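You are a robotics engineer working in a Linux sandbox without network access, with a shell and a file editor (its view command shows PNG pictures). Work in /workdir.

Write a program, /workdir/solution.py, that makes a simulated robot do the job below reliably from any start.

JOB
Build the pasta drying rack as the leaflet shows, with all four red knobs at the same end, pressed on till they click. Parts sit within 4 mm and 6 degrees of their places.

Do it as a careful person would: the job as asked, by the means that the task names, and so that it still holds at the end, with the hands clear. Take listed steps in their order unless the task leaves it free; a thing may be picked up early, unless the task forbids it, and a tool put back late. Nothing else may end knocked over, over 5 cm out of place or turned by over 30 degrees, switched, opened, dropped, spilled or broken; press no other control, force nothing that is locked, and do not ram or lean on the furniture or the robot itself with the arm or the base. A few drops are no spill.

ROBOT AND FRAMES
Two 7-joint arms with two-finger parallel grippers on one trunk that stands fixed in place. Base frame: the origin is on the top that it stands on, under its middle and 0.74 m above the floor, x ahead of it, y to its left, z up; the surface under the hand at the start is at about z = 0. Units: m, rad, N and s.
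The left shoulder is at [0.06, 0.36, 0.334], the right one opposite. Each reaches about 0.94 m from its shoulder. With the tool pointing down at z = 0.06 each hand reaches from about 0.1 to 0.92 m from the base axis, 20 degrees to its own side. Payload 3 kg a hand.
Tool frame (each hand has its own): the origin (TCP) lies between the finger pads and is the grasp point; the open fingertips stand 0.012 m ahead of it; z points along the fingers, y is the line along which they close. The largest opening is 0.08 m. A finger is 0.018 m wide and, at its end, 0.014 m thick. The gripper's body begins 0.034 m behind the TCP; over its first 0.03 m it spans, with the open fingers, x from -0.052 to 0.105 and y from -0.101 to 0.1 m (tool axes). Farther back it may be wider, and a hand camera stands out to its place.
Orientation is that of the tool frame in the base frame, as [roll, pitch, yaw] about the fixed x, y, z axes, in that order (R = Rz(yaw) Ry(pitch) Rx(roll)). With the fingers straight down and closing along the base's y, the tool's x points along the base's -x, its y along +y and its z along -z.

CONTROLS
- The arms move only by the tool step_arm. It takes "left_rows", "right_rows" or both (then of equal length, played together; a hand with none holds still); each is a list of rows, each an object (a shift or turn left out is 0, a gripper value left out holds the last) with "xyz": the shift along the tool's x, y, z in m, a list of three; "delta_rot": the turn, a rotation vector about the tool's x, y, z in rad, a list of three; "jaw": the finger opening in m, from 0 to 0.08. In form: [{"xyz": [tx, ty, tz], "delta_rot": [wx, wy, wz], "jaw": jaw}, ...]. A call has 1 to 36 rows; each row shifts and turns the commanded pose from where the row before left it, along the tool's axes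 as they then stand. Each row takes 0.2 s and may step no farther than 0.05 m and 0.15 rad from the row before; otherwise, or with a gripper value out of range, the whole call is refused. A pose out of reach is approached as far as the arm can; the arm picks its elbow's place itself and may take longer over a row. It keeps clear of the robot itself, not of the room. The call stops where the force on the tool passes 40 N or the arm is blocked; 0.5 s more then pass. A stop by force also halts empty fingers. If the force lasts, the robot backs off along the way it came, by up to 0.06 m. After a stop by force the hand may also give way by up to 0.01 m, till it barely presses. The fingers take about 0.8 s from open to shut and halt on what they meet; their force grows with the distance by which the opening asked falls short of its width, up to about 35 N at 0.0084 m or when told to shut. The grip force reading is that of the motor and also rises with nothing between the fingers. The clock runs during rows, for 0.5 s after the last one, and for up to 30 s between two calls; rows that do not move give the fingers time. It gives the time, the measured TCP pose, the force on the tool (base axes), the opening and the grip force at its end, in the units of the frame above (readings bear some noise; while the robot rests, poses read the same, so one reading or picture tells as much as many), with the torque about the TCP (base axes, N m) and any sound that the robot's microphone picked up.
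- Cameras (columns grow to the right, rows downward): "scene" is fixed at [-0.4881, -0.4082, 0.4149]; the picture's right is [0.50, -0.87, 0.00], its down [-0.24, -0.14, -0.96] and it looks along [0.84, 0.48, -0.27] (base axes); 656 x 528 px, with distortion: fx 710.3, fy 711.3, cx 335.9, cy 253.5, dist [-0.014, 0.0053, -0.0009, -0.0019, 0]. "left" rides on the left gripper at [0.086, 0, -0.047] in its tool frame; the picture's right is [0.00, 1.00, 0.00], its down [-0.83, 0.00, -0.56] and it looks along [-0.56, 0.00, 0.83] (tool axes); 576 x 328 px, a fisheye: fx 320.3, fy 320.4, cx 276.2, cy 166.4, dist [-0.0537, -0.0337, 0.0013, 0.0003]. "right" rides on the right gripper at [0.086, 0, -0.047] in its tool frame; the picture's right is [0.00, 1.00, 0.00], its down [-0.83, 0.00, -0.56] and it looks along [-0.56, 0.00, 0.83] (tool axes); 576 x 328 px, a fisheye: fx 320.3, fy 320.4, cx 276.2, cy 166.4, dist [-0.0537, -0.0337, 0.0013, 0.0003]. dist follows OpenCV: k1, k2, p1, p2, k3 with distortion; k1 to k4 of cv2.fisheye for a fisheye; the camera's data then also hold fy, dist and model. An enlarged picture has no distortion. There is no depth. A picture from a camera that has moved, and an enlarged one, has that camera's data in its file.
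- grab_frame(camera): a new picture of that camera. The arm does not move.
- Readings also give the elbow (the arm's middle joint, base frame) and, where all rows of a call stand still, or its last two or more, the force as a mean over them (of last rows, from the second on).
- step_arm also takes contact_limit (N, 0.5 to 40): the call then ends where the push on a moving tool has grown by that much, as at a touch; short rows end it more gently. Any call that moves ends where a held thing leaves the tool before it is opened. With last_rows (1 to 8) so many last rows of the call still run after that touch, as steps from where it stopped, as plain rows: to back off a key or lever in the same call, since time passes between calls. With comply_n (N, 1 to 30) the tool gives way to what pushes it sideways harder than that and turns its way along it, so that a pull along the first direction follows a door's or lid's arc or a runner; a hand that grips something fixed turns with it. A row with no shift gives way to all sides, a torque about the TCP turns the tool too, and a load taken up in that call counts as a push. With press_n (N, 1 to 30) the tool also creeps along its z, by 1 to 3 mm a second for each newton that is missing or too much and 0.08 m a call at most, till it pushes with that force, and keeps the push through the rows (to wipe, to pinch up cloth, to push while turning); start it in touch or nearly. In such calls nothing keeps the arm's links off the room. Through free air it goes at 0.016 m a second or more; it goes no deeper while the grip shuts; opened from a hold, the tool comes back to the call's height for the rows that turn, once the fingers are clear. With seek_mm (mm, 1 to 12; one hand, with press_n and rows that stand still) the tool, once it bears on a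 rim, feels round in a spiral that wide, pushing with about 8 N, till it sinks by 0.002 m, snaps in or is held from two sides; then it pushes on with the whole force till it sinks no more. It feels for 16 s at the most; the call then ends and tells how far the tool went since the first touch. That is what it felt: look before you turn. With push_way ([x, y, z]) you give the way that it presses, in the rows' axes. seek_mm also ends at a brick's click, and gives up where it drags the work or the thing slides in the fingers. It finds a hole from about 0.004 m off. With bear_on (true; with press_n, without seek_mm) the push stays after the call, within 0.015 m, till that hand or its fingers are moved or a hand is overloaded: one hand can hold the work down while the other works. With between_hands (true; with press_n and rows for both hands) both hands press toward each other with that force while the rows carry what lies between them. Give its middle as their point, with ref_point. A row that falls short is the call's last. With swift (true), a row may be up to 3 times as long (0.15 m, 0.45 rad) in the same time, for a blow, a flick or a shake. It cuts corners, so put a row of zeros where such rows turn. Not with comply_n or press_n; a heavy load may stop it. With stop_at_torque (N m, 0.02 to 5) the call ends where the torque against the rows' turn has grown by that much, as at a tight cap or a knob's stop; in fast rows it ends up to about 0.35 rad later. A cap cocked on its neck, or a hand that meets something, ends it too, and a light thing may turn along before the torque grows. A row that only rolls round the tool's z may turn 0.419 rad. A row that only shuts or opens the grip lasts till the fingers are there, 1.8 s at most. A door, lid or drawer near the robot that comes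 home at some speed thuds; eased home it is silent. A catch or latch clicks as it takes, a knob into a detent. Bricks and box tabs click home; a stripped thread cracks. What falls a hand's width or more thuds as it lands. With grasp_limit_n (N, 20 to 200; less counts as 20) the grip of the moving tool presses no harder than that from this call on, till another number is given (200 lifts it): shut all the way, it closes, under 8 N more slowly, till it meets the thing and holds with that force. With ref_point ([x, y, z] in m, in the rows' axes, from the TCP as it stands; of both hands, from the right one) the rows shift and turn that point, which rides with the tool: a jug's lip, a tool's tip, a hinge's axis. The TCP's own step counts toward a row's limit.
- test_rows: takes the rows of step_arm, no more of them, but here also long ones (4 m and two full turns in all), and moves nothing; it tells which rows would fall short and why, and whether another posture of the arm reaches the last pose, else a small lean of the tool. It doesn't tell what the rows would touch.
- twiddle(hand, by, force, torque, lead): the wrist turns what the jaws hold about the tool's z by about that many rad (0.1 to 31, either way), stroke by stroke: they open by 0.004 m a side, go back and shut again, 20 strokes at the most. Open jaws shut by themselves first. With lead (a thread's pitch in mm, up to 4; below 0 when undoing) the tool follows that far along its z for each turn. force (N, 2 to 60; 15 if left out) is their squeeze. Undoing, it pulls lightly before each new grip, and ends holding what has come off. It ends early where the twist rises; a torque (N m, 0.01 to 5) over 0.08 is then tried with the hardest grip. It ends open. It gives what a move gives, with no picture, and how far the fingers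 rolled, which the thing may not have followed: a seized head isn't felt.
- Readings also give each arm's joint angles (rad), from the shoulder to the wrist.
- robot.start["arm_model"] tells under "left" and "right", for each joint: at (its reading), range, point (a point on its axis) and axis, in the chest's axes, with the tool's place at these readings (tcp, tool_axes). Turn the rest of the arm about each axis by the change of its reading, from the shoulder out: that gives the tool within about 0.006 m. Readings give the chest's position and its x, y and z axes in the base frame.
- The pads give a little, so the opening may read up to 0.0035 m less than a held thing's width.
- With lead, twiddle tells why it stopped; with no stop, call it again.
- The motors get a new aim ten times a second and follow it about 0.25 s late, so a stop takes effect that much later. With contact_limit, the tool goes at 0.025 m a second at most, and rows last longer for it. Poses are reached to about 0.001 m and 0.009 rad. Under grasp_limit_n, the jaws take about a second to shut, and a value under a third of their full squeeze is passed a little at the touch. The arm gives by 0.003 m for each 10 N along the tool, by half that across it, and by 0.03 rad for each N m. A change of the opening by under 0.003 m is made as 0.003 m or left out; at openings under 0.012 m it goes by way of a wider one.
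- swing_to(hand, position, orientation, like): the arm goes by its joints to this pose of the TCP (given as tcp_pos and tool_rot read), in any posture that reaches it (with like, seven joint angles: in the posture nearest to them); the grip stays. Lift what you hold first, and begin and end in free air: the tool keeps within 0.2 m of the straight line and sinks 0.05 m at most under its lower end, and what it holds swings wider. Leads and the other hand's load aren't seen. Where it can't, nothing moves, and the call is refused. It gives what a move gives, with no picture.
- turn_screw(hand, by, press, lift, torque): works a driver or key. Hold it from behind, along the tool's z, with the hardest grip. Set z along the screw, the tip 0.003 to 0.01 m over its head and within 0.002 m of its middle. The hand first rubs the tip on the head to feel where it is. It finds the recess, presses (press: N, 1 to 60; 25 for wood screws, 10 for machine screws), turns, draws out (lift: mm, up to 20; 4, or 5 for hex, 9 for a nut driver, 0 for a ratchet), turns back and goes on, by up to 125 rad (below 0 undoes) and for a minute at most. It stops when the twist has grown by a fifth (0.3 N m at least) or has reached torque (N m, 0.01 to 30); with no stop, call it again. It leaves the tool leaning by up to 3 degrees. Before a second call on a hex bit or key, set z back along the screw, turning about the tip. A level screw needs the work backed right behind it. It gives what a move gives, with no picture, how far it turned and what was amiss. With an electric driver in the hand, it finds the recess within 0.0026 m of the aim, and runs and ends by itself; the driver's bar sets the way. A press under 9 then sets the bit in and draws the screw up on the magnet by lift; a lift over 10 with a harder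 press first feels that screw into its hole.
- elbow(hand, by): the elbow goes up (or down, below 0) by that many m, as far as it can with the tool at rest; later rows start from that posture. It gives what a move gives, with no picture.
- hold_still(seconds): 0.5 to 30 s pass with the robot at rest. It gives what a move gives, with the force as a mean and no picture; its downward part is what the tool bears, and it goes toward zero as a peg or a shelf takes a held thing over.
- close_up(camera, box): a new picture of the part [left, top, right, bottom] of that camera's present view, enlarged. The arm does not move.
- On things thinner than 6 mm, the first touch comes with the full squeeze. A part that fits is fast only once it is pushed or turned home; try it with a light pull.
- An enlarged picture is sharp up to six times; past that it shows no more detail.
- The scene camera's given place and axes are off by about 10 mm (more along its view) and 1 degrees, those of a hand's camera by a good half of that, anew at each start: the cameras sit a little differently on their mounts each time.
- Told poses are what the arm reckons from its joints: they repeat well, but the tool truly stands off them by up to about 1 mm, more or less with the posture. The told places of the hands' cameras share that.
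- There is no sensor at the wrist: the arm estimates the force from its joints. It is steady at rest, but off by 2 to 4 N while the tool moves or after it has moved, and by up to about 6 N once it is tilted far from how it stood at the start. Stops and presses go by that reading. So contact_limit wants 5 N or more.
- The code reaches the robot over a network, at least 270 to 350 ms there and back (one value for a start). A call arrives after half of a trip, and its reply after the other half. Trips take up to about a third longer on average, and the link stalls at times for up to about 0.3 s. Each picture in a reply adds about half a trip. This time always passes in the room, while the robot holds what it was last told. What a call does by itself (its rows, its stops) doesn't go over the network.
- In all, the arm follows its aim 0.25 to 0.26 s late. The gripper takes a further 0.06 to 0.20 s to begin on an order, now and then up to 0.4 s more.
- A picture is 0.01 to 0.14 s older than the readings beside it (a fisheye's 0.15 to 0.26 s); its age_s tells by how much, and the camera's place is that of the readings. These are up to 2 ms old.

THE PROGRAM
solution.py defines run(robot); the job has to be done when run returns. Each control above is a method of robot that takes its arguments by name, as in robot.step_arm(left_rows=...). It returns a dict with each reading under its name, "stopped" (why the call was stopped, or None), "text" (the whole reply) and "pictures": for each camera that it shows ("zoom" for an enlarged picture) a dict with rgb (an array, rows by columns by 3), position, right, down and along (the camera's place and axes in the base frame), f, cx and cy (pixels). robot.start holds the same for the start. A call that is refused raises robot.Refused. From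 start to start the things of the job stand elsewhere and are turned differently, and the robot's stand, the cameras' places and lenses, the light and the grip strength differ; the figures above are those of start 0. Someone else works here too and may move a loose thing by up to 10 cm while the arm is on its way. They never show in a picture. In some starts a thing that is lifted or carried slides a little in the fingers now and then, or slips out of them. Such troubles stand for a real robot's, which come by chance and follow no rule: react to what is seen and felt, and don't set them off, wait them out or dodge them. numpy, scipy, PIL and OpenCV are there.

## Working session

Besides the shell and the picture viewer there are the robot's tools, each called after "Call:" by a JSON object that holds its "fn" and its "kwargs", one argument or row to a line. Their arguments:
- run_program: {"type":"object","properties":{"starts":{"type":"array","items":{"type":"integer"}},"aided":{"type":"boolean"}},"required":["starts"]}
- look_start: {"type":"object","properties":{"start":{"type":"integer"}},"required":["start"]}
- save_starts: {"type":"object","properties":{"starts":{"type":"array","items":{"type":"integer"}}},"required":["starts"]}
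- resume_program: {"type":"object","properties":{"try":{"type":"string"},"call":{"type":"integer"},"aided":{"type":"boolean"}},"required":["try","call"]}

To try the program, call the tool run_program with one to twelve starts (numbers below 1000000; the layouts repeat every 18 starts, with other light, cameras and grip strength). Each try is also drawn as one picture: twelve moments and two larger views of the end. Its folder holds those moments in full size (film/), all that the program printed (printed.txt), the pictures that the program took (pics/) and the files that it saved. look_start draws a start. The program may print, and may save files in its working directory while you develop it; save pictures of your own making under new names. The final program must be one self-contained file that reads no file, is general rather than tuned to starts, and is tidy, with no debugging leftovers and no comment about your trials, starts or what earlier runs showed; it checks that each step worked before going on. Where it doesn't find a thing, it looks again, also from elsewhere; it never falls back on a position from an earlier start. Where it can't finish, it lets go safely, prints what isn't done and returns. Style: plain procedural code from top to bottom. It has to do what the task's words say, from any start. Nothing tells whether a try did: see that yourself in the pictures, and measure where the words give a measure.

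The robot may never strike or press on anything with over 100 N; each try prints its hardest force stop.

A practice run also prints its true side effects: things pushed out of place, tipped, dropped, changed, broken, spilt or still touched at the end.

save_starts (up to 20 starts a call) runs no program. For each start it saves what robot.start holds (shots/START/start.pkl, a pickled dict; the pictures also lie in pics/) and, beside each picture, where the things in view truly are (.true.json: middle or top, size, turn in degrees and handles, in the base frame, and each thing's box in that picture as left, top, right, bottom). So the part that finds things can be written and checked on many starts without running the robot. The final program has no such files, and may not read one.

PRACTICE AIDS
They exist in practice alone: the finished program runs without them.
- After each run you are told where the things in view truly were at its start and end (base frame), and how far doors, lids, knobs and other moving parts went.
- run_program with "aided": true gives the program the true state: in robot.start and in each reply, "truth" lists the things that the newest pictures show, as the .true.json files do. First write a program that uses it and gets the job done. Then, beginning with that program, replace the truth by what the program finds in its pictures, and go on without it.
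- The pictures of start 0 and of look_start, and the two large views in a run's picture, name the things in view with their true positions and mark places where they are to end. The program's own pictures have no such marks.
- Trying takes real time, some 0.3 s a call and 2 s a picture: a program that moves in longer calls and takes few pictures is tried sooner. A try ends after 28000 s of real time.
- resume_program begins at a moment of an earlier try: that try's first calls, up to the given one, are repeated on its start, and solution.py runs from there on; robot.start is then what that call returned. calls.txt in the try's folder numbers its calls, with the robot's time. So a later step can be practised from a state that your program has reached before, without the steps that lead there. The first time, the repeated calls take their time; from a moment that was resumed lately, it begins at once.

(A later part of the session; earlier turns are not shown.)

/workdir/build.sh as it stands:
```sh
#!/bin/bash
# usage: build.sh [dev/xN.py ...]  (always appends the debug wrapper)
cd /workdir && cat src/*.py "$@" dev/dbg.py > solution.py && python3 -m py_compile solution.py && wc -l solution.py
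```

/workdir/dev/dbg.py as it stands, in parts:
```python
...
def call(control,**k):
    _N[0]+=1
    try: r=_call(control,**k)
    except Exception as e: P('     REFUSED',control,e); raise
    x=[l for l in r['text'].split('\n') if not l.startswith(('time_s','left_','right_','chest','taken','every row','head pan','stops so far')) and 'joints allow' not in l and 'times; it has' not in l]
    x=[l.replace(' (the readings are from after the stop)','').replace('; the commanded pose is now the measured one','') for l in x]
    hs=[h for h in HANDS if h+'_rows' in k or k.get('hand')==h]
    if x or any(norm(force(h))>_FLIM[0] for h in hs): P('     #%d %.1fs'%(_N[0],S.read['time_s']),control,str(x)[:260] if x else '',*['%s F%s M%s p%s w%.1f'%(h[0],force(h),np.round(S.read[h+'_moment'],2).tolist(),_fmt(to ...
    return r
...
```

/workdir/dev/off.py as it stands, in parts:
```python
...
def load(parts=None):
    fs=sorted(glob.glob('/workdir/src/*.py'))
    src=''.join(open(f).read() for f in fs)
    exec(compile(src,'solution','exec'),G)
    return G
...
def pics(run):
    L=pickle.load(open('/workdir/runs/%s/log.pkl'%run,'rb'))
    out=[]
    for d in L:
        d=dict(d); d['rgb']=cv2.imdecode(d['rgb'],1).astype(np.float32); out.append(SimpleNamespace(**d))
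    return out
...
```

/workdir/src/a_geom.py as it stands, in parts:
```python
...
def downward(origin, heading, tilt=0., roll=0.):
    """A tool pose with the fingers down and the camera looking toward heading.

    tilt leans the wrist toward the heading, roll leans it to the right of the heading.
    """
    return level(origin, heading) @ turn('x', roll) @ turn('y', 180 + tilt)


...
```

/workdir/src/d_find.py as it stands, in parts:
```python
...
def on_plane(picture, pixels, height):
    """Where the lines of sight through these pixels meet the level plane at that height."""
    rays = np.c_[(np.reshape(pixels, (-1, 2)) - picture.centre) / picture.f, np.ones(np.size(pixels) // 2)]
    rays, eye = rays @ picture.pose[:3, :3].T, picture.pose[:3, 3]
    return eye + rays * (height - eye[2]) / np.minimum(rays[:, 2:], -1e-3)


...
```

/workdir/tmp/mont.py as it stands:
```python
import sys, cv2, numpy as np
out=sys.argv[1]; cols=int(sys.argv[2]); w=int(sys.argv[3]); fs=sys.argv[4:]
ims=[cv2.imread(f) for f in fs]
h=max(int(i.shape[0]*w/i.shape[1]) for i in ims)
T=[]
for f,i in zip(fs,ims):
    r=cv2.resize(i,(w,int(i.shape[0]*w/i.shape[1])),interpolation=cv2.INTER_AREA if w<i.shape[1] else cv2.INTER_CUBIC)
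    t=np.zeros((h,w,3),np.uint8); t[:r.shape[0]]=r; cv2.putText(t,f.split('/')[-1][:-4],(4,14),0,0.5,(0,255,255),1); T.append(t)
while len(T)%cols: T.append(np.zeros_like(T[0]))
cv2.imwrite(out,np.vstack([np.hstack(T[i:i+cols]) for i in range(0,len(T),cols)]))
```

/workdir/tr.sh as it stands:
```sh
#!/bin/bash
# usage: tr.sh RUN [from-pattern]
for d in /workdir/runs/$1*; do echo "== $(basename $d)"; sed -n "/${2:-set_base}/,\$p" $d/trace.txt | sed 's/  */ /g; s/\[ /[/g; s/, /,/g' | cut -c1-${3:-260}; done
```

Call:
{"fn": "run_program", "kwargs": {
  "starts": [19,23,28],
  "aided": true
}}

```text
start 19: the program ran to its end; ended at 332 s after 182 calls; force stops 0; side effects: pasta tray is still touched; picture: runs/011_start19/film.png
truly, at the start (base frame, m): pasta rack base middle [0.352, 0.095, 0.019], turned -175.0 degrees; flour tray middle [0.425, -0.042, 0.018], turned 167.0 degrees; rack upright middle [0.389, -0.209, 0.094], turned -73.0 degrees; rack upright middle [0.407, -0.272, 0.094], turned -73.0 degrees; drying rod middle [0.237, 0.499, 0.027], turned 157.0 degrees; drying rod middle [0.284, 0.479, 0.027], turned 157.0 degrees; drying rod middle [0.33, 0.46, 0.027], turned 157.0 degrees; drying rod middle [0.376, 0.44, 0.027], turned -23.0 degrees; rod knob middle [0.266, -0.094, 0.021], turned 16.0 degrees; rod knob middle [0.283, -0.152, 0.021], turned 16.0 degrees; rod knob middle [0.323, -0.077, 0.021], turned 16.0 degrees; rod knob middle [0.34, -0.135, 0.021], turned 16.0 degrees; pasta rack leaflet middle [0.596, 0.356, 0.133], turned -90.0 degrees; upright board middle [0.376, -0.166, 0.015], turned -73.0 degrees; rod board middle [0.307, 0.47, 0.014], turned -113.0 degrees
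truly, at the end (base frame, m): pasta rack base middle [0.371, 0.155, 0.019], turned -90.0 degrees; flour tray middle [0.37, 0.152, 0.06], turned -91.0 degrees; rack upright middle [0.372, 0.245, 0.094], turned 89.0 degrees; rack upright middle [0.37, 0.065, 0.094], turned 90.0 degrees; drying rod middle [0.237, 0.499, 0.027], turned 157.0 degrees; drying rod middle [0.284, 0.479, 0.027], turned 157.0 degrees; drying rod middle [0.33, 0.46, 0.027], turned 157.0 degrees; drying rod middle [0.376, 0.44, 0.027], turned -23.0 degrees; rod knob middle [0.266, -0.094, 0.021], turned 16.0 degrees; rod knob middle [0.323, -0.077, 0.021], turned 16.0 degrees; pasta rack leaflet middle [0.596, 0.356, 0.133], turned -90.0 degrees; rod board middle [0.307, 0.47, 0.014], turned -113.0 degrees; upright board middle [0.376, -0.166, 0.015], turned -73.0 degrees

start 23: the program ran to its end; ended at 364 s after 191 calls; force stops 0; side effects: pasta tray is still touched; picture: runs/011_start23/film.png
truly, at the start (base frame, m): pasta rack base middle [0.337, 0.195, 0.019], turned -99.0 degrees; flour tray middle [0.442, -0.021, 0.018], turned -126.0 degrees; rack upright middle [0.328, -0.16, 0.094], turned -90.0 degrees; rack upright middle [0.328, -0.225, 0.094], turned -90.0 degrees; drying rod middle [0.245, 0.563, 0.027], turned 174.0 degrees; drying rod middle [0.295, 0.557, 0.027], turned 174.0 degrees; drying rod middle [0.346, 0.552, 0.027], turned 174.0 degrees; drying rod middle [0.395, 0.547, 0.027], turned -6.0 degrees; rod knob middle [0.243, -0.015, 0.021], turned 0.0 degrees; rod knob middle [0.243, -0.075, 0.021], turned 0.0 degrees; rod knob middle [0.303, -0.015, 0.021], turned 0.0 degrees; rod knob middle [0.303, -0.075, 0.021], turned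 0.0 degrees; pasta rack leaflet middle [0.596, 0.498, 0.133], turned -85.0 degrees; rod board middle [0.32, 0.555, 0.014], turned -96.0 degrees
truly, at the end (base frame, m): pasta rack base middle [0.37, 0.205, 0.019], turned -90.0 degrees; flour tray middle [0.37, 0.202, 0.062], turned -90.0 degrees; rack upright middle [0.37, 0.294, 0.094], turned 90.0 degrees; rack upright middle [0.37, 0.115, 0.094], turned 90.0 degrees; drying rod middle [0.245, 0.563, 0.027], turned 174.0 degrees; drying rod middle [0.295, 0.557, 0.027], turned 174.0 degrees; drying rod middle [0.346, 0.552, 0.027], turned 174.0 degrees; drying rod middle [0.395, 0.547, 0.027], turned -6.0 degrees; rod knob middle [0.243, -0.015, 0.021], turned 0.0 degrees; rod knob middle [0.243, -0.075, 0.021], turned 0.0 degrees; rod knob middle [0.303, -0.015, 0.021], turned 0.0 degrees; rod knob middle [0.303, -0.075, 0.021], turned 0.0 degrees; rod board middle [0.32, 0.555, 0.014], turned -96.0 degrees; pasta rack leaflet middle [0.596, 0.498, 0.133], turned -85.0 degrees; upright board middle [0.328, -0.115, 0.015], turned -90.0 degrees

start 28: the program ran to its end; ended at 109 s after 58 calls; force stops 0; side effects: none; picture: runs/011_start28/film.png
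truly, at the start (base frame, m): pasta rack base middle [0.136, 0.159, 0.019], turned 180.0 degrees; flour tray middle [0.354, -0.048, 0.018], turned -121.0 degrees; rack upright middle [0.271, -0.214, 0.094], turned -89.0 degrees; rack upright middle [0.272, -0.279, 0.094], turned -89.0 degrees; drying rod middle [0.194, 0.472, 0.027], turned -175.0 degrees; drying rod middle [0.244, 0.477, 0.027], turned -175.0 degrees; drying rod middle [0.295, 0.481, 0.027], turned -175.0 degrees; drying rod middle [0.344, 0.485, 0.027], turned 5.0 degrees; rod knob middle [0.183, -0.071, 0.021], turned 1.0 degrees; rod knob middle [0.184, -0.131, 0.021], turned 1.0 degrees; rod knob middle [0.243, -0.07, 0.021], turned 1.0 degrees; rod knob middle [0.244, -0.13, 0.021], turned 1.0 degrees; pasta rack leaflet middle [0.553, 0.433, 0.133], turned -90.0 degrees; rod board middle [0.269, 0.479, 0.014], turned -85.0 degrees
truly, at the end (base frame, m): pasta rack base middle [0.136, 0.159, 0.019], turned 180.0 degrees; flour tray middle [0.354, -0.048, 0.018], turned -121.0 degrees; rack upright middle [0.271, -0.214, 0.094], turned -89.0 degrees; rack upright middle [0.272, -0.279, 0.094], turned -89.0 degrees; drying rod middle [0.194, 0.472, 0.027], turned -175.0 degrees; drying rod middle [0.244, 0.477, 0.027], turned -175.0 degrees; drying rod middle [0.295, 0.481, 0.027], turned -175.0 degrees; drying rod middle [0.344, 0.485, 0.027], turned 5.0 degrees; rod knob middle [0.183, -0.071, 0.021], turned 1.0 degrees; rod knob middle [0.184, -0.131, 0.021], turned 1.0 degrees; rod knob middle [0.243, -0.07, 0.021], turned 1.0 degrees; rod knob middle [0.244, -0.13, 0.021], turned 1.0 degrees; pasta rack leaflet middle [0.553, 0.433, 0.133], turned -90.0 degrees; rod board middle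 [0.269, 0.479, 0.014], turned -85.0 degrees
```

```bash
cd /workdir && ./tr.sh 011 | grep -v 'examine\|locate.*q \(0.[89]\|1\)'
```

```text
== 011_start19
#37 56.5s > set_base []
 #60 137.3s calibrate_on_base -> [[0.0,-0.1,0.0,1.6,1.5,-0.1],[1.2,0.3,0.2,-0.0,-0.1,0.8],0.9798]
 #69 161.8s calibrate_on_base -> [[-0.0,-0.0,-0.0,0.9,-5.6,0.2],[0.4,-0.9,-0.3,0.0,-0.3,-1.7],0.9409]
 #69 161.8s set_base -> None
#69 161.8s > fit_upright [-0.09]
 #76 179.9s choose_grasp -> [T[0.0,0.0,4.0][180.0,0.0,90.0],0.012,0.034,T[0.0,0.0,0.0][0.0,0.0,0.0]]
 locate base [25,26] T[369.9,153.9,32.5][0.0,-0.1,-90.5] d [0.7 -0.1 0.6 0.3 -1.8 -0.9] q 0.74
foot [-90.5,0.4,-21.0] [0. -0.8 5.8]
upright in base T[-90.1,0.3,128.4][-0.2,-0.2,-0.4]
 #98 224.7s fit_upright -> None
#98 224.7s > fit_upright [0.09]
 #106 248.5s choose_grasp -> [T[0.0,0.0,4.0][180.0,0.0,90.0],0.012,0.034,T[0.0,0.0,0.0][0.0,0.0,0.0]]
foot [89.8,-0.2,-21.8] [-0.6 -0.5 3. ]
upright in base T[89.7,-0.2,127.5][-0.2,-0.0,-0.1]
 #127 290.1s fit_upright -> None
#127 290.1s > fit_tray []
 #132 306.7s choose_grasp -> [T[-26.5,0.0,19.0][180.0,0.0,-0.0],0.05,0.07,T[0.0,0.0,0.0][0.0,0.0,0.0]]
SETBACK the left hand found no place to watch from ['fit_tray','sight','stereo','require']
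real 426 cpu 51 pics 38
== 011_start23
#37 61.6s > set_base []
 #58 134.9s calibrate_on_base -> [[0.0,-0.0,0.0,1.5,1.9,-0.1],[0.9,-0.5,-0.8,0.0,-0.0,1.6],0.9752]
 #59 140.8s step_arm ['the right forearm leant on something,up to 51 N','hardest press of base,trunk or arm so far: 48 N','stopped in row 20 (right hand): the arm was blocked'] r F[1.8 -0.1 -0.3] M[0.05,0.37,-0.09] p[411.1,-439.5,379.2] w79.6
 #59 140.8s move [right,T[380.0,-470.0,380.0][180.0,0.0,180.0]] -> False
 #59 140.8s travel [right,T[380.0,-470.0,380.0][180.0,0.0,180.0]] -> False
 #60 145.8s step_arm ['the right forearm leant on something,up to 24 N','hardest press of base,trunk or arm so far: 48 N'] l F[1.6 -0.4 0.2] M[0.19,0.14,0.26] p[352.9,278.3,215.0] w80.0
 #62 150.9s step_arm ['the right forearm leant on something,up to 21 N','hardest press of base,trunk or arm so far: 48 N'] l F[-1.7 -0.7 2.2] M[0.2,-0.1,0.28] p[429.7,200.9,236.6] w80.0
 #63 152.6s swing_to ['the right forearm leant on something,up to 28 N','hardest press of base,trunk or arm so far: 48 N'] l F[0.4 -2. 0.9] M[0.25,-0.05,0.27] p[430.8,202.0,236.4] w80.0
 #65 157.2s step_arm ['the right forearm leant on something,up to 25 N','hardest press of base,trunk or arm so far: 48 N'] l F[-1.5 -2. 1.7] M[0.27,-0.13,0.29] p[375.6,223.6,239.4] w80.0
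 #66 157.2s calibrate_on_base -> [[-0.0,-0.1,0.0,1.6,-3.7,0.8],[-0.4,0.5,1.2,0.0,-0.1,-0.5],0.9663]
 #66 157.2s set_base -> None
#66 157.2s > fit_upright [-0.09]
 #67 162.8s step_arm ['the right forearm leant on something,up to 24 N','hardest press of base,trunk or arm so far: 48 N'] l F[-0.1 -2.6 0.4] M[0.29,-0.07,0.27] p[380.6,470.2,379.8] w80.0
 #68 164.7s swing_to ['the right forearm leant on something,up to 28 N','hardest press of base,trunk or arm so far: 48 N'] l F[0.4 -1.4 0.6] M[0.17,0.12,0.38] p[379.5,470.4,379.9] w80.0
 #69 169.1s step_arm ['the right forearm leant on something,up to 28 N','hardest press of base,trunk or arm so far: 48 N'] r F[0.3 -0.2 -2.7] M[0.16,0.41,-0.05] p[391.5,-138.2,342.5] w79.6
 #71 174.3s step_arm ['the right forearm leant on something,up to 50 N','hardest press of base,trunk or arm so far: 48 N','stopped in row 11 (right hand): the arm was blocked (forearm on something outside)'] r F[2.1 -0.3 -1.2] M[-0.07,0.32,-0.15] p[351.7,-209.
 #71 174.3s move [right,T[325.8,-254.5,315.1][-180.0,2.2,-90.0]] -> False
 #71 174.3s travel [right,T[325.8,-254.5,315.1][-180.0,2.2,-90.0]] -> False
 #72 177.1s step_arm ['the right forearm leant on something,up to 47 N','hardest press of base,trunk or arm so far: 48 N','stopped in row 3 (right hand): the arm was blocked (forearm on something outside)'] r F[1. 0.5 -2.3] M[0.03,0.31,-0.07] p[350.6,-221.9,34
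 #72 177.1s move [right,T[325.8,-311.8,397.0][-180.0,2.2,-90.0]] -> False
 #72 177.1s travel [right,T[325.8,-311.8,397.0][-180.0,2.2,-90.0]] -> False
 #73 180.0s step_arm ['the right forearm leant on something,up to 23 N','hardest press of base,trunk or arm so far: 48 N','stopped in row 4 (right hand): the arm was blocked (forearm on something outside)'] r F[1.6 -1. 0. ] M[0.03,0.36,-0.12] p[353.3,-225.5,33
 #73 180.0s move [right,T[365.8,-246.5,315.1][180.0,2.2,-65.0]] -> False
 #73 180.0s travel [right,T[365.8,-246.5,315.1][180.0,2.2,-65.0]] -> False
 #74 187.0s step_arm ['hardest press of base,trunk or arm so far: 48 N'] r F[1.2 0.4 0.7] M[0.03,0.3,-0.05] p[290.7,-74.3,314.8] w79.6
 #75 188.7s swing_to ['hardest press of base,trunk or arm so far: 48 N'] r F[0.5 -1.1 -1. ] M[0.07,0.08,-0.15] p[290.5,-74.6,315.2] w79.6
 #76 188.7s choose_grasp -> [T[0.0,0.0,4.0][180.0,0.0,90.0],0.012,0.034,T[0.0,0.0,0.0][0.0,0.0,0.0]]
 #77 191.0s step_arm ['hardest press of base,trunk or arm so far: 48 N'] r F[0.1 -0.4 -1.6] M[0.03,0.02,-0.14] p[290.7,-74.6,315.2] w34.2
 #78 195.1s step_arm ['hardest press of base,trunk or arm so far: 48 N'] r F[0.9 -0.2 -0.2] M[0.07,0.18,-0.09] p[327.7,-160.6,213.7] w34.2
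 #80 196.9s step_arm ['hardest press of base,trunk or arm so far: 48 N'] r F[1.8 1.6 0. ] M[-0.21,0.23,-0.05] p[327.7,-161.4,189.7] w34.2
 #81 199.3s step_arm ['hardest press of base,trunk or arm so far: 48 N'] r F[0.2 -0.9 0.4] M[-0.02,0.23,0.01] p[328.3,-161.2,164.1] w34.2
 #82 200.8s step_arm ['hardest press of base,trunk or arm so far: 48 N'] r F[-0.3 -0.5 0.4] M[0.14,0.25,0.05] p[328.3,-161.2,164.2] w12.0
 #83 203.8s step_arm ['hardest press of base,trunk or arm so far: 48 N'] r F[0.8 0. -2.6] M[-0.03,0.12,-0.18] p[328.1,-160.9,213.7] w12.0
 #84 210.8s step_arm ['hardest press of base,trunk or arm so far: 48 N'] r F[0.2 0.3 -1.1] M[-0.01,0.19,-0.04] p[370.4,294.9,211.5] w12.0
 #85 217.4s step_arm ['hardest press of base,trunk or arm so far: 48 N'] l F[1.2 -0.8 1.1] M[0.15,0.07,0.38] p[316.6,481.2,187.2] w80.0
 #86 219.7s swing_to ['hardest press of base,trunk or arm so far: 48 N'] l F[0.5 -1.6 0. ] M[0.39,0.01,0.36] p[317.7,481.9,187.1] w80.0
 #88 222.6s step_arm ['hardest press of base,trunk or arm so far: 48 N'] l F[0.4 -1.7 0. ] M[0.24,0.05,0.24] p[418.2,483.1,186.9] w80.0
 #90 224.9s step_arm ['hardest press of base,trunk or arm so far: 48 N'] r F[0.9 -0.5 -2.1] M[0.06,0.16,0.01] p[370.3,294.7,198.7] w12.0
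 #91 226.4s step_arm ['hardest press of base,trunk or arm so far: 48 N'] r F[1.2 -2.7 -1. ] M[0.19,0.17,0.03] p[369.0,294.0,193.3] w12.0
 #92 227.7s step_arm ['hardest press of base,trunk or arm so far: 48 N'] r F[1.2 -0.3 -1.9] M[-0.1,0.26,-0.04] p[369.7,294.7,188.9] w12.0
 #93 229.5s step_arm ['hardest press of base,trunk or arm so far: 48 N'] r F[0.9 1.4 -0.5] M[-0.17,0.23,-0.26] p[368.5,294.4,179.0] w12.0
 #94 231.7s step_arm ['hardest press of base,trunk or arm so far: 48 N'] r F[1.9 0. 1.6] M[0.06,0.31,-0.1] p[369.0,294.3,163.8] w12.0
foot [-90.5,-0.3,-21.6] [1.9 0. 1.6]
 #95 233.2s step_arm ['hardest press of base,trunk or arm so far: 48 N'] r F[0.4 -0.1 -2.6] M[0.02,0.28,-0.15] p[368.9,294.3,161.7] w34.0
 #96 235.2s step_arm ['hardest press of base,trunk or arm so far: 48 N'] r F[0.5 0.8 -0.3] M[0.06,0.15,-0.2] p[369.4,293.9,212.0] w34.0
upright in base T[-89.5,0.1,128.1][-0.1,0.0,-0.1]
 #97 235.2s fit_upright -> None
#97 235.2s > fit_upright [0.09]
 #98 244.4s step_arm ['hardest press of base,trunk or arm so far: 48 N'] l F[0.7 0.2 0.5] M[-0.13,0.01,0.28] p[379.8,470.5,380.0] w80.0
 #99 246.4s swing_to ['hardest press of base,trunk or arm so far: 48 N'] l F[0. 0.6 1.5] M[0.07,0.0,0.37] p[379.7,470.5,380.2] w80.0
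 #100 252.0s step_arm ['hardest press of base,trunk or arm so far: 48 N'] r F[1.2 0.2 -2.3] M[0.19,0.38,-0.12] p[394.0,-207.5,341.4] w34.0
 #101 253.6s swing_to ['hardest press of base,trunk or arm so far: 48 N'] r F[0. 0. -1.5] M[0.1,0.13,-0.15] p[393.9,-206.8,342.4] w34.0
 #103 260.1s step_arm ['the right forearm leant on something,up to 32 N','hardest press of base,trunk or arm so far: 48 N','stopped in row 15 (right hand): the arm was blocked (forearm on something outside)'] r F[0.2 1. -1.1] M[-0.25,0.08,0.1] p[340.6,-299.9,3
 #103 260.1s move [right,T[326.0,-319.4,315.1][180.0,2.2,-90.0]] -> False
 #103 260.1s travel [right,T[326.0,-319.4,315.1][180.0,2.2,-90.0]] -> False
 #104 263.3s step_arm ['the right forearm leant on something,up to 42 N','hardest press of base,trunk or arm so far: 48 N','stopped in row 5 (right hand): the arm was blocked (forearm on something outside)'] r F[1.7 -0.3 -1.5] M[0.11,0.5,-0.2] p[338.1,-342.7,3
 #104 263.3s move [right,T[326.0,-376.8,397.1][180.0,2.2,-90.0]] -> False
 #104 263.3s travel [right,T[326.0,-376.8,397.1][180.0,2.2,-90.0]] -> False
 #105 265.7s step_arm ['the right forearm leant on something,up to 13 N','hardest press of base,trunk or arm so far: 48 N','stopped in row 6 (right hand): the arm was blocked (forearm on something outside)'] r F[0.3 -0.4 -0.6] M[0.18,0.14,-0.15] p[354.1,-323.4
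 #105 265.7s move [right,T[366.0,-311.5,315.1][180.0,2.2,-65.0]] -> False
 #105 265.7s travel [right,T[366.0,-311.5,315.1][180.0,2.2,-65.0]] -> False
 #106 273.7s step_arm ['hardest press of base,trunk or arm so far: 48 N'] r F[2.7 -1.2 -1.7] M[0.29,0.47,-0.02] p[290.5,-139.1,315.9] w34.0
 #107 275.9s swing_to ['hardest press of base,trunk or arm so far: 48 N'] r F[-0.5 -0.7 -0.8] M[0.07,0.02,-0.08] p[290.4,-138.5,315.0] w34.0
 #108 275.9s choose_grasp -> [T[0.0,0.0,4.0][180.0,-10.0,90.0],0.012,0.034,T[0.0,0.0,0.0][0.0,0.0,0.0]]
 #109 277.7s step_arm ['hardest press of base,trunk or arm so far: 48 N'] r F[-0.6 -0.7 -0.6] M[0.08,0.0,-0.08] p[290.4,-138.5,315.2] w34.0
 #110 282.1s step_arm ['hardest press of base,trunk or arm so far: 48 N'] r F[0.4 -1.3 -0.4] M[0.25,0.21,-0.06] p[327.8,-225.3,213.3] w34.0
 #111 283.7s swing_to ['hardest press of base,trunk or arm so far: 48 N'] r F[1.2 1.2 -1.3] M[-0.08,0.15,-0.03] p[328.1,-225.0,213.7] w34.0
 #113 285.6s step_arm ['hardest press of base,trunk or arm so far: 48 N'] r F[0.4 -1.2 -1.6] M[0.2,0.25,-0.02] p[327.9,-225.1,189.0] w34.0
 #114 287.9s step_arm ['hardest press of base,trunk or arm so far: 48 N'] r F[0.7 -0.5 1.2] M[0.18,0.36,0.08] p[327.9,-224.6,164.3] w34.0
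 #115 289.4s step_arm ['hardest press of base,trunk or arm so far: 48 N'] r F[0.7 -0.7 1.5] M[0.15,0.35,0.08] p[327.9,-224.6,164.4] w12.0
 #116 291.8s step_arm ['hardest press of base,trunk or arm so far: 48 N'] r F[-0.2 -1.1 -3.2] M[0.09,0.07,-0.19] p[327.0,-224.5,213.8] w12.0
 #117 298.0s step_arm ['hardest press of base,trunk or arm so far: 48 N'] r F[1.1 -0.7 -2.6] M[-0.02,0.13,-0.13] p[369.4,115.6,211.6] w12.0
 #118 302.8s step_arm ['hardest press of base,trunk or arm so far: 48 N'] l F[0.3 -1.7 1.3] M[0.42,-0.16,0.25] p[367.1,329.8,291.1] w80.0
 #120 307.4s step_arm ['hardest press of base,trunk or arm so far: 48 N'] l F[0.1 1.2 0. ] M[-0.19,-0.04,0.34] p[553.8,225.0,291.1] w80.0
 #121 309.8s swing_to ['hardest press of base,trunk or arm so far: 48 N'] l F[0.5 -1.2 -0.7] M[0.26,0.24,0.37] p[555.1,223.8,289.9] w80.0
 #123 311.9s step_arm ['hardest press of base,trunk or arm so far: 48 N'] r F[0.2 2.3 0.1] M[-0.31,0.14,0.01] p[369.4,114.6,199.6] w12.0
 #124 313.2s step_arm ['hardest press of base,trunk or arm so far: 48 N'] r F[1.1 0.3 0.6] M[-0.16,0.19,0.04] p[369.6,114.4,194.2] w12.0
 #125 314.5s step_arm ['hardest press of base,trunk or arm so far: 48 N'] r F[1.9 -0.3 -1.4] M[-0.11,0.23,0.07] p[370.1,114.4,188.6] w12.0
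 #126 316.0s step_arm ['hardest press of base,trunk or arm so far: 48 N'] r F[1.2 -0.6 -0.3] M[0.05,0.16,0.05] p[369.9,114.3,180.0] w12.0
 #127 318.1s step_arm ['hardest press of base,trunk or arm so far: 48 N'] r F[0.9 -0.2 0.9] M[-0.19,0.29,0.17] p[370.1,114.7,164.5] w12.0
foot [90.0,0.2,-21.5] [0.9 -0.2 0.9]
 #128 319.6s step_arm ['hardest press of base,trunk or arm so far: 48 N'] r F[1.3 -1. -0.2] M[-0.03,0.27,0.14] p[370.0,114.4,163.2] w34.0
 #129 321.6s step_arm ['hardest press of base,trunk or arm so far: 48 N'] r F[1.3 0.9 -0.9] M[0.08,0.32,-0.07] p[369.7,114.5,213.8] w34.0
upright in base T[90.0,0.1,128.0][-0.1,-0.1,-0.2]
 #130 321.6s fit_upright -> None
#130 321.6s > fit_tray []
 #131 328.1s step_arm ['hardest press of base,trunk or arm so far: 48 N'] l F[-0.9 -1.5 0.6] M[0.2,-0.09,0.08] p[379.6,469.9,380.5] w80.0
 #132 334.1s step_arm ['hardest press of base,trunk or arm so far: 48 N'] r F[-0.3 0.6 -0.7] M[-0.01,0.17,-0.3] p[506.2,2.8,216.5] w34.0
 #134 338.4s step_arm ['hardest press of base,trunk or arm so far: 48 N'] r F[0.9 -0.4 -0.7] M[0.2,0.21,-0.01] p[401.3,-73.8,194.7] w34.0
 locate tray [34,35] T[443.0,-20.0,5.9][-0.0,1.0,53.7] d [2. 0. -0.9 -0.6 17.1 -12.2] q 0.79
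 #135 338.4s choose_grasp -> [T[26.5,0.0,19.0][180.0,0.0,180.0],0.05,0.07,T[0.0,0.0,0.0][0.0,0.0,180.0]]
 #136 340.6s step_arm ['hardest press of base,trunk or arm so far: 48 N'] r F[0.4 -0.4 -0.7] M[0.14,0.28,-0.08] p[401.1,-73.6,194.4] w70.0
 #137 343.3s step_arm ['hardest press of base,trunk or arm so far: 48 N'] r F[0.7 -0.2 -0.1] M[0.19,0.12,-0.16] p[458.9,2.2,73.5] w70.0
 #139 345.2s step_arm ['hardest press of base,trunk or arm so far: 48 N'] r F[-0.8 2.2 0.3] M[-0.26,0.16,-0.13] p[461.0,3.8,49.0] w70.0
 #140 347.5s step_arm ['hardest press of base,trunk or arm so far: 48 N'] r F[1.2 -0.8 1.5] M[0.0,0.23,-0.03] p[461.1,4.0,23.6] w70.0
 #141 349.7s step_arm ['hardest press of base,trunk or arm so far: 48 N'] r F[1.7 -1.2 0.9] M[0.08,0.35,-0.08] p[461.1,3.8,24.5] w49.4
 #142 351.9s step_arm ['hardest press of base,trunk or arm so far: 48 N'] r F[1.1 0.5 -2. ] M[-0.24,0.22,-0.32] p[460.5,4.5,73.8] w49.4
 #143 356.2s step_arm ['hardest press of base,trunk or arm so far: 48 N'] r F[-0.8 -0.3 -1.4] M[0.14,0.19,-0.07] p[369.4,231.6,220.2] w49.4
 #145 363.9s step_arm ['hardest press of base,trunk or arm so far: 48 N'] r F[0.1 -0.7 -0.9] M[0.07,0.2,-0.03] p[369.9,233.8,67.2] w49.4
SETBACK the left hand found no place to watch from ['fit_tray','sight','stereo','require']
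real 448 cpu 51 pics 38
== 011_start28
#37 56.6s > set_base []
SETBACK there is no room to turn the base ['set_base']
real 166 cpu 45 pics 15
```

View /workdir/runs/011_start23/film.png

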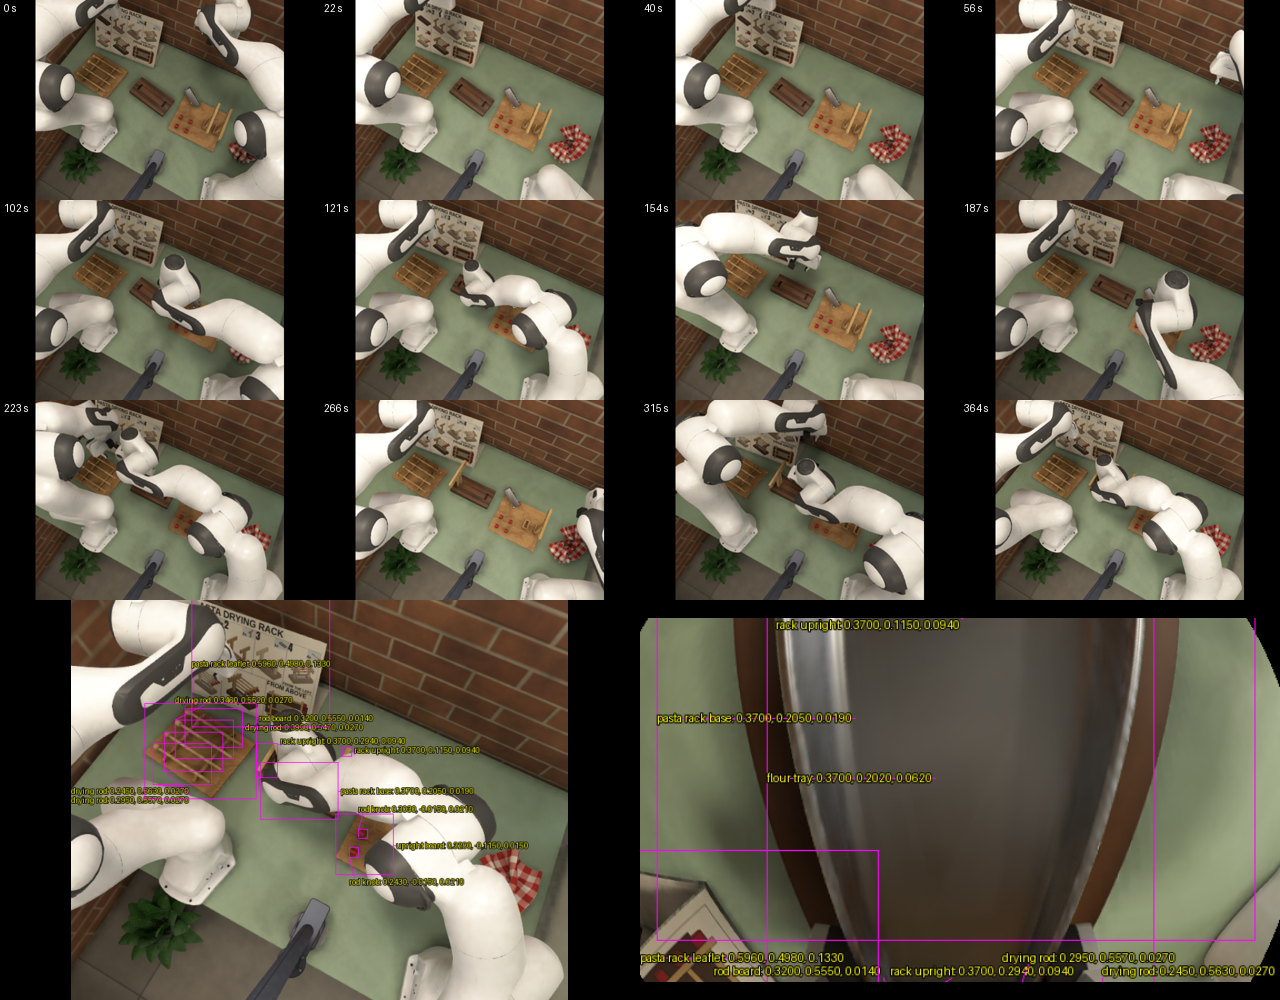

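```bash
cd /workdir && sed -i "s/'head pan','stops so far'/'head pan','stops so far','hardest press'/" dev/dbg.py; ls shots/5 shots/5/pics runs/011_start23/film
```

```text
runs/011_start23/film:
00_0s.png
01_22s.png
02_40s.png
03_56s.png
04_102s.png
05_121s.png
06_154s.png
07_187s.png
08_223s.png
09_266s.png
10_315s.png
11_364s.png

shots/5:
pics
start.pkl

shots/5/pics:
000_left.json
000_left.png
000_left.true.json
000_right.json
000_right.png
000_right.true.json
000_scene.json
000_scene.png
000_scene.true.json
```

```bash
cd /workdir && python3 tmp/mont.py tmp/m.png 3 560 runs/011_start23/film/09_266s.png shots/5/pics/000_scene.png shots/5/pics/000_right.png runs/010_start20/film/0[246]*.png; python3 - <<'EOF'
import pickle,numpy as np
L=pickle.load(open('/workdir/tmp/layouts.pkl','rb'))
print(type(L), L[5] if not isinstance(L[5],dict) else {k:str(v)[:80] for k,v in L[5].items()})
st=pickle.load(open('/workdir/shots/5/start.pkl','rb')); print(st['text']); print(st['arm_model']['right'])
EOF
```

```text
<class 'dict'> [{'name': 'pasta rack base', 'centre': [0.337, 0.195, 0.019], 'size': [0.25, 0.12, 0.037], 'yaw': -99.0, 'tilt': 0, 'foot_top_z': [0.0, 0.037], 'box': [322, -150, 559, 4]}, {'name': 'flour tray', 'centre': [0.442, -0.021, 0.018], 'size': [0.13, 0.05, 0.016], 'yaw': -126.0, 'tilt': 0, 'foot_top_z': [0.01, 0.026], 'box': [180, -120, 327, -29]}, {'name': 'rack upright', 'centre': [0.328, -0.16, 0.094], 'size': [0.012, 0.17, 0.168], 'yaw': -90.0, 'tilt': 0, 'foot_top_z': [0.01, 0.178], 'box': [37, -135, 157, -61]}, {'name': 'rack upright', 'centre': [0.328, -0.225, 0.094], 'size': [0.012, 0.17, 0.168], 'yaw': -90.0, 'tilt': 0, 'foot_top_z': [0.01, 0.178], 'box': [19, -118, 114, -46]}, {'name': 'drying rod', 'centre': [0.245, 0.563, 0.027], 'size': [0.019,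 0.019, 0.222], 'yaw': 174.0, 'tilt': 90, 'foot_top_z': [0.016, 0.038]}, {'name': 'drying rod', 'centre': [0.295, 0.557, 0.027], 'size': [0.019, 0.019, 0.222], 'yaw': 174.0, 'tilt': 90, 'foot_top_z': [0.016, 0.038]}, {'name': 'drying rod', 'centre': [0.346, 0.552, 0.027], 'size': [0.019, 0.019, 0.222], 'yaw': 174.0, 'tilt': 90, 'foot_top_z': [0.016, 0.038]}, {'name': 'drying rod', 'centre': [0.395, 0.547, 0.027], 'size': [0.019, 0.019, 0.222], 'yaw': -6.0, 'tilt': 90, 'foot_top_z': [0.016, 0.038]}, {'name': 'rod knob', 'centre': [0.243, -0.015, 0.021], 'size': [0.022, 0.022, 0.02], 'yaw': 0.0, 'tilt': 90, 'foot_top_z': [0.007, 0.034]}, {'name': 'rod knob', 'centre': [0.243, -0.075, 0.021], 'size': [0.022, 0.022, 0.02], 'yaw': 0.0, 'tilt': 90, 'foot_top_z': [0.007, 0.034]}, {'name': 'rod knob', 'centre': [0.303, -0.015, 0.021], 'size': [0.022, 0.022, 0.02], 'yaw': 0.0, 'tilt': 90, 'foot_top_z': [0.007, 0.034]}, {'name': 'rod knob', 'centre': [0.303, -0.075, 0.021], 'size': [0.022, 0.022, 0.02], 'yaw': 0.0, 'tilt': 90, 'foot_top_z': [0.007, 0.034]}, {'name': 'pasta rack leaflet', 'centre': [0.596, 0.498, 0.133], 'size': [0.42, 0.193, 0.265], 'yaw': -85.0, 'tilt': 0, 'foot_top_z': [0.0, 0.265], 'box': [449, -13, 589, 286]}, {'name': 'rod board', 'centre': [0.32, 0.555, 0.014], 'size': [0.27, 0.22, 0.028], 'yaw': -96.0, 'tilt': 0, 'foot_top_z': [0.0, 0.028], 'box': [510, -63, 566, 16]}, {'name': 'upright board', 'centre': [0.328, -0.115, 0.015], 'size': [0.28, 0.24, 0.03], 'yaw': -90.0, 'tilt': 0, 'foot_top_z': [0.0, 0.03], 'box': [38, -152, 316, -15]}]
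time_s: 0.0
left_tcp_pos: [0.3908, 0.4564, 0.3161]
left_tool_rot: [-3.141, 0.002, -3.142]
left_wrist_force: [0.0, 0.0, 0.0]
left_moment: [0.0, 0.0, 0.0]
left_gripper_width: 0.0799
left_finger_force: 0.1
left_joint angles: [-0.278, -0.63, -0.007, 2.709, -0.003, 1.059, -0.281]
left_elbow: [-0.055, 0.3279, 0.638]
right_tcp_pos: [0.6, 0.0046, 0.3173]
right_tool_rot: [3.141, 0.0, 3.141]
right_wrist_force: [0.0, 0.0, 0.0]
right_moment: [0.0, 0.0, 0.0]
right_gripper_width: 0.0799
right_finger_force: 0.0
right_joint angles: [0.518, 0.328, 0.087, 1.667, -0.031, 1.148, 0.614]
right_elbow: [0.2119, -0.265, 0.6072]
chest position: [-0.0001, -0.0001, 0.3339]
chest axes: [[1.0, -0.0002, 0.0], [0.0002, 1.0, 0.0], [0.0, 0.0, 1.0]]
head pan, tilt: [0.325, 1.093]
{'at': [0.51871, 0.32795, 0.08674, 1.66714, -0.03054, 1.1479, 0.61366], 'range': [[-2.86234, 2.86234], [-1.72788, 1.72788], [-2.86234, 2.86234], [0.10472, 3.03687], [-2.86234, 2.86234], [-0.57596, 3.12414], [-3.64774, 2.07694]], 'point': [[0.06, -0.36, 0.0], [0.06, -0.36, 0.0], [0.1484, -0.3095, 0.2992], [0.2124, -0.2648, 0.2727], [0.5279, -0.0458, 0.1903], [0.5279, -0.0458, 0.1903], [0.5999, 0.0049, 0.0833]], 'axis': [[0.0, 0.0, 1.0], [-0.4957, 0.8685, 0.0], [0.2798, 0.1597, 0.9467], [-0.5651, 0.8246, 0.0279], [0.7457, 0.5249, -0.4104], [-0.5756, 0.8177, 0.0], [0.0, 0.0, -1.0]], 'slides': [False, False, False, False, False, False, False], 'tcp': [0.5999, 0.0049, -0.0167], 'tool_axes': [[-1.0, 0.0003, 0.0], [0.0003, 1.0, 0.0], [0.0, 0.0, -1.0]]}
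```

View /workdir/tmp/m.png

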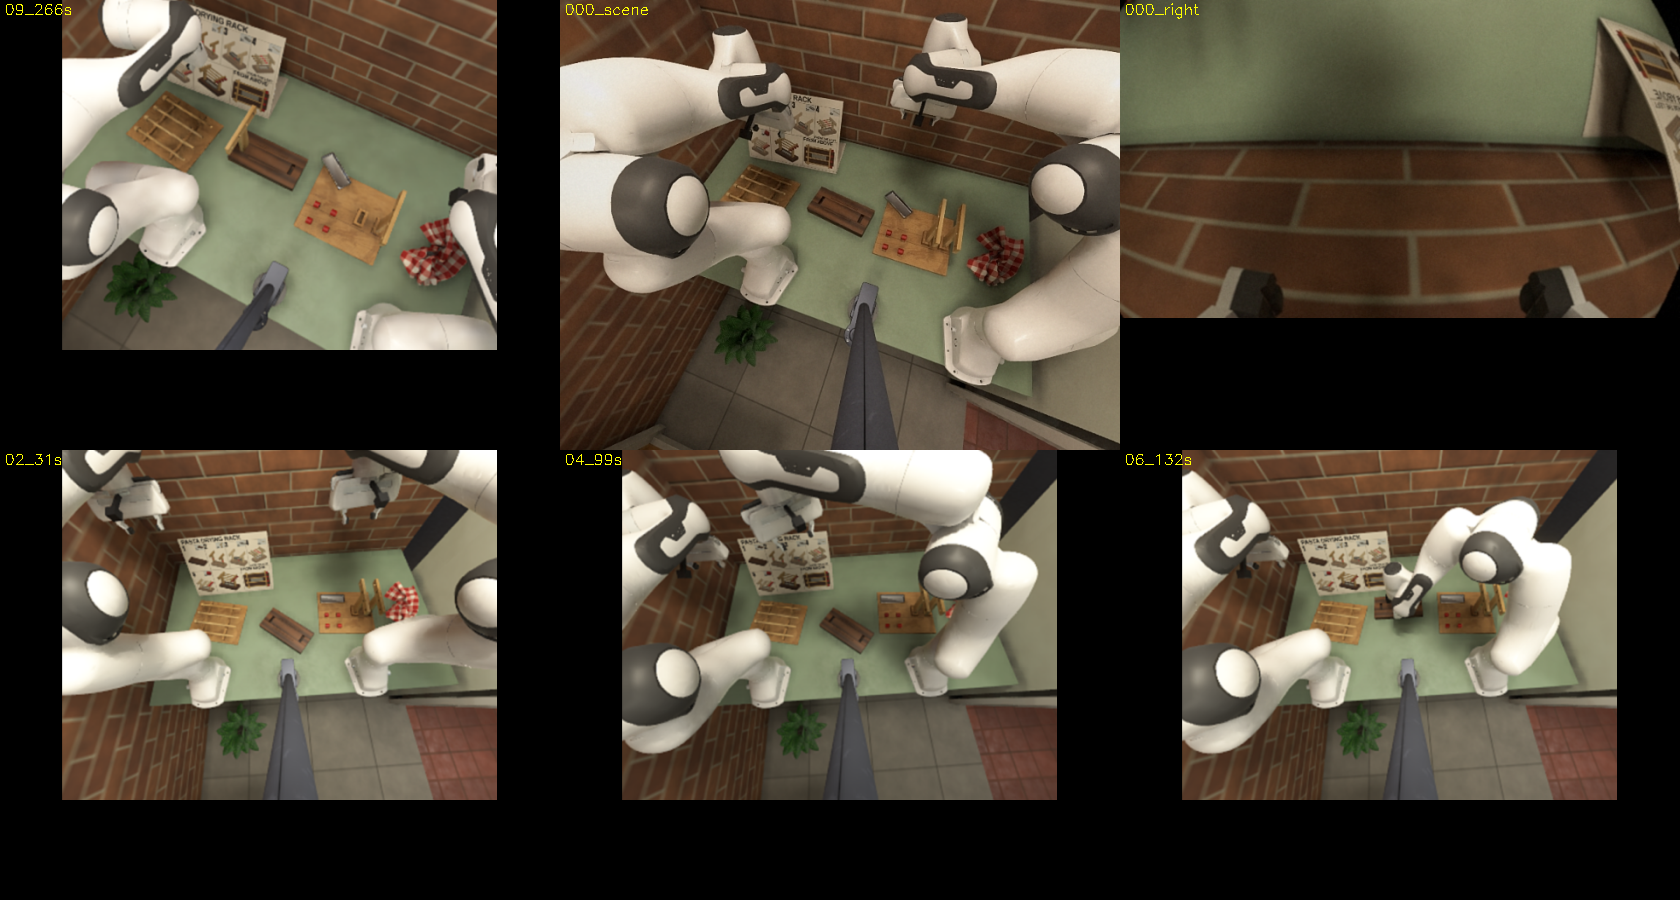

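```bash
cd /workdir && cat > dev/x6.py <<'EOF'

def run(robot):
    r=robot.start
    print({k:v for k,v in r.items() if 'elbow' in k or 'joint' in k or 'tcp' in k}, list(r))
    for name,pose in (('a',downward((0.35,0.3,0.5),-90,-56)),('b',downward((0.3,0.35,0.5),-50,-65)),('c',downward((0.35,0.3,0.5),60,-56))):
        try:
            robot.swing_to(hand='left',position=pose[:3,3].tolist(),orientation=Rotation.from_matrix(pose[:3,:3]).as_euler('xyz').tolist())
        except Exception as e: print(e)
        p=robot.close_up(camera='left',box=[0,150,576,170])['pictures']['zoom']
        cv2.imwrite('room_%s.png'%name,p['rgb'][::-1,::-1,::-1])
        _pk.dump(p,open('room_%s.pkl'%name,'wb'))
EOF
./build.sh dev/x6.py; cat > tmp/g2.py <<'EOF'
import sys,time; sys.path.insert(0,'/workdir/dev')
from off import *
p=pics('008_start23')[9]
print(on_plane(p,[(18,5),(5,150)],0))
EOF
python3 tmp/g2.py
```

```text
1271 solution.py
[[ 0.15  -0.554  0.   ]
 [ 0.296 -0.557  0.   ]]
```

Call:
{"fn": "resume_program", "kwargs": {
  "try": "011_start23",
  "call": 59
}}

```text
start 23: the program ran to its end; ended at 125 s after 6 calls; force stops 0; side effects: none; picture: runs/012_start23/film.png
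truly, at the start (base frame, m): pasta rack base middle [0.337, 0.195, 0.019], turned -99.0 degrees; flour tray middle [0.442, -0.021, 0.018], turned -126.0 degrees; rack upright middle [0.328, -0.16, 0.094], turned -90.0 degrees; rack upright middle [0.328, -0.225, 0.094], turned -90.0 degrees; drying rod middle [0.245, 0.563, 0.027], turned 174.0 degrees; drying rod middle [0.295, 0.557, 0.027], turned 174.0 degrees; drying rod middle [0.346, 0.552, 0.027], turned 174.0 degrees; drying rod middle [0.395, 0.547, 0.027], turned -6.0 degrees; rod knob middle [0.243, -0.015, 0.021], turned 0.0 degrees; rod knob middle [0.243, -0.075, 0.021], turned 0.0 degrees; rod knob middle [0.303, -0.015, 0.021], turned 0.0 degrees; rod knob middle [0.303, -0.075, 0.021], turned 0.0 degrees; pasta rack leaflet middle [0.596, 0.498, 0.133], turned -85.0 degrees; rod board middle [0.32, 0.555, 0.014], turned -96.0 degrees
truly, at the end (base frame, m): pasta rack base middle [0.337, 0.195, 0.019], turned -99.0 degrees; flour tray middle [0.442, -0.021, 0.018], turned -126.0 degrees; rack upright middle [0.328, -0.16, 0.094], turned -90.0 degrees; drying rod middle [0.245, 0.563, 0.027], turned 174.0 degrees; drying rod middle [0.295, 0.557, 0.027], turned 174.0 degrees; drying rod middle [0.346, 0.552, 0.027], turned 174.0 degrees; drying rod middle [0.395, 0.547, 0.027], turned -6.0 degrees; rod knob middle [0.243, -0.015, 0.021], turned 0.0 degrees; rod knob middle [0.243, -0.075, 0.021], turned 0.0 degrees; rod knob middle [0.303, -0.015, 0.021], turned 0.0 degrees; rod knob middle [0.303, -0.075, 0.021], turned 0.0 degrees; upright board middle [0.328, -0.115, 0.015], turned -90.0 degrees; rod board middle [0.32, 0.555, 0.014], turned -96.0 degrees; pasta rack leaflet middle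 [0.596, 0.498, 0.133], turned -85.0 degrees
{'left_tcp_pos': [0.3795, 0.4697, 0.3803], 'left_joint angles': [-0.319, -0.702, -0.01, 2.59, -0.007, 1.251, -0.328], 'left_elbow': [-0.074, 0.3171, 0.629], 'right_tcp_pos': [0.3365, 0.1955, 0.0953], 'right_joint angles': [0.942, 0.559, 0.171, 1.946, -0.15, 0.646, -0.199], 'right_elbow': [0.1881, -0.16, 0.5591], "right joints allow a turn about the tool's z of": [2.793, -3.84]} ['stopped', 'text', 'time_s', 'left_tcp_pos', 'left_tool_rot', 'left_wrist_force', 'left_moment', 'left_gripper_width', 'left_finger_force', 'left_joint angles', 'left_elbow', 'right_tcp_pos', 'right_tool_rot', 'right_wrist_force', 'right_moment', 'right_gripper_width', 'right_finger_force', 'right_joint angles', 'right_elbow', "right joints allow a turn about the tool's z of", 'chest position', 'chest axes', 'pictures', 'arm_model']
```

```bash
cd /workdir && python3 tmp/mont.py tmp/m.png 3 576 runs/012_start23/room_*.png; sed -n '66,74p;84,92p' runs/011_start23/calls.txt | tr '\n' ';'
```

```text
66 125.0 s step_arm;67 125.4 s test_rows;68 127.1 s step_arm;69 127.4 s close_up;70 128.1 s test_rows;71 131.4 s step_arm;72 131.7 s close_up;73 132.4 s test_rows;74 134.9 s step_arm;84 153.0 s close_up;85 153.7 s test_rows;86 157.2 s step_arm;87 157.5 s close_up;88 158.2 s test_rows;89 162.8 s step_arm;90 164.7 s swing_to;91 165.2 s test_rows;92 169.1 s step_arm;
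```

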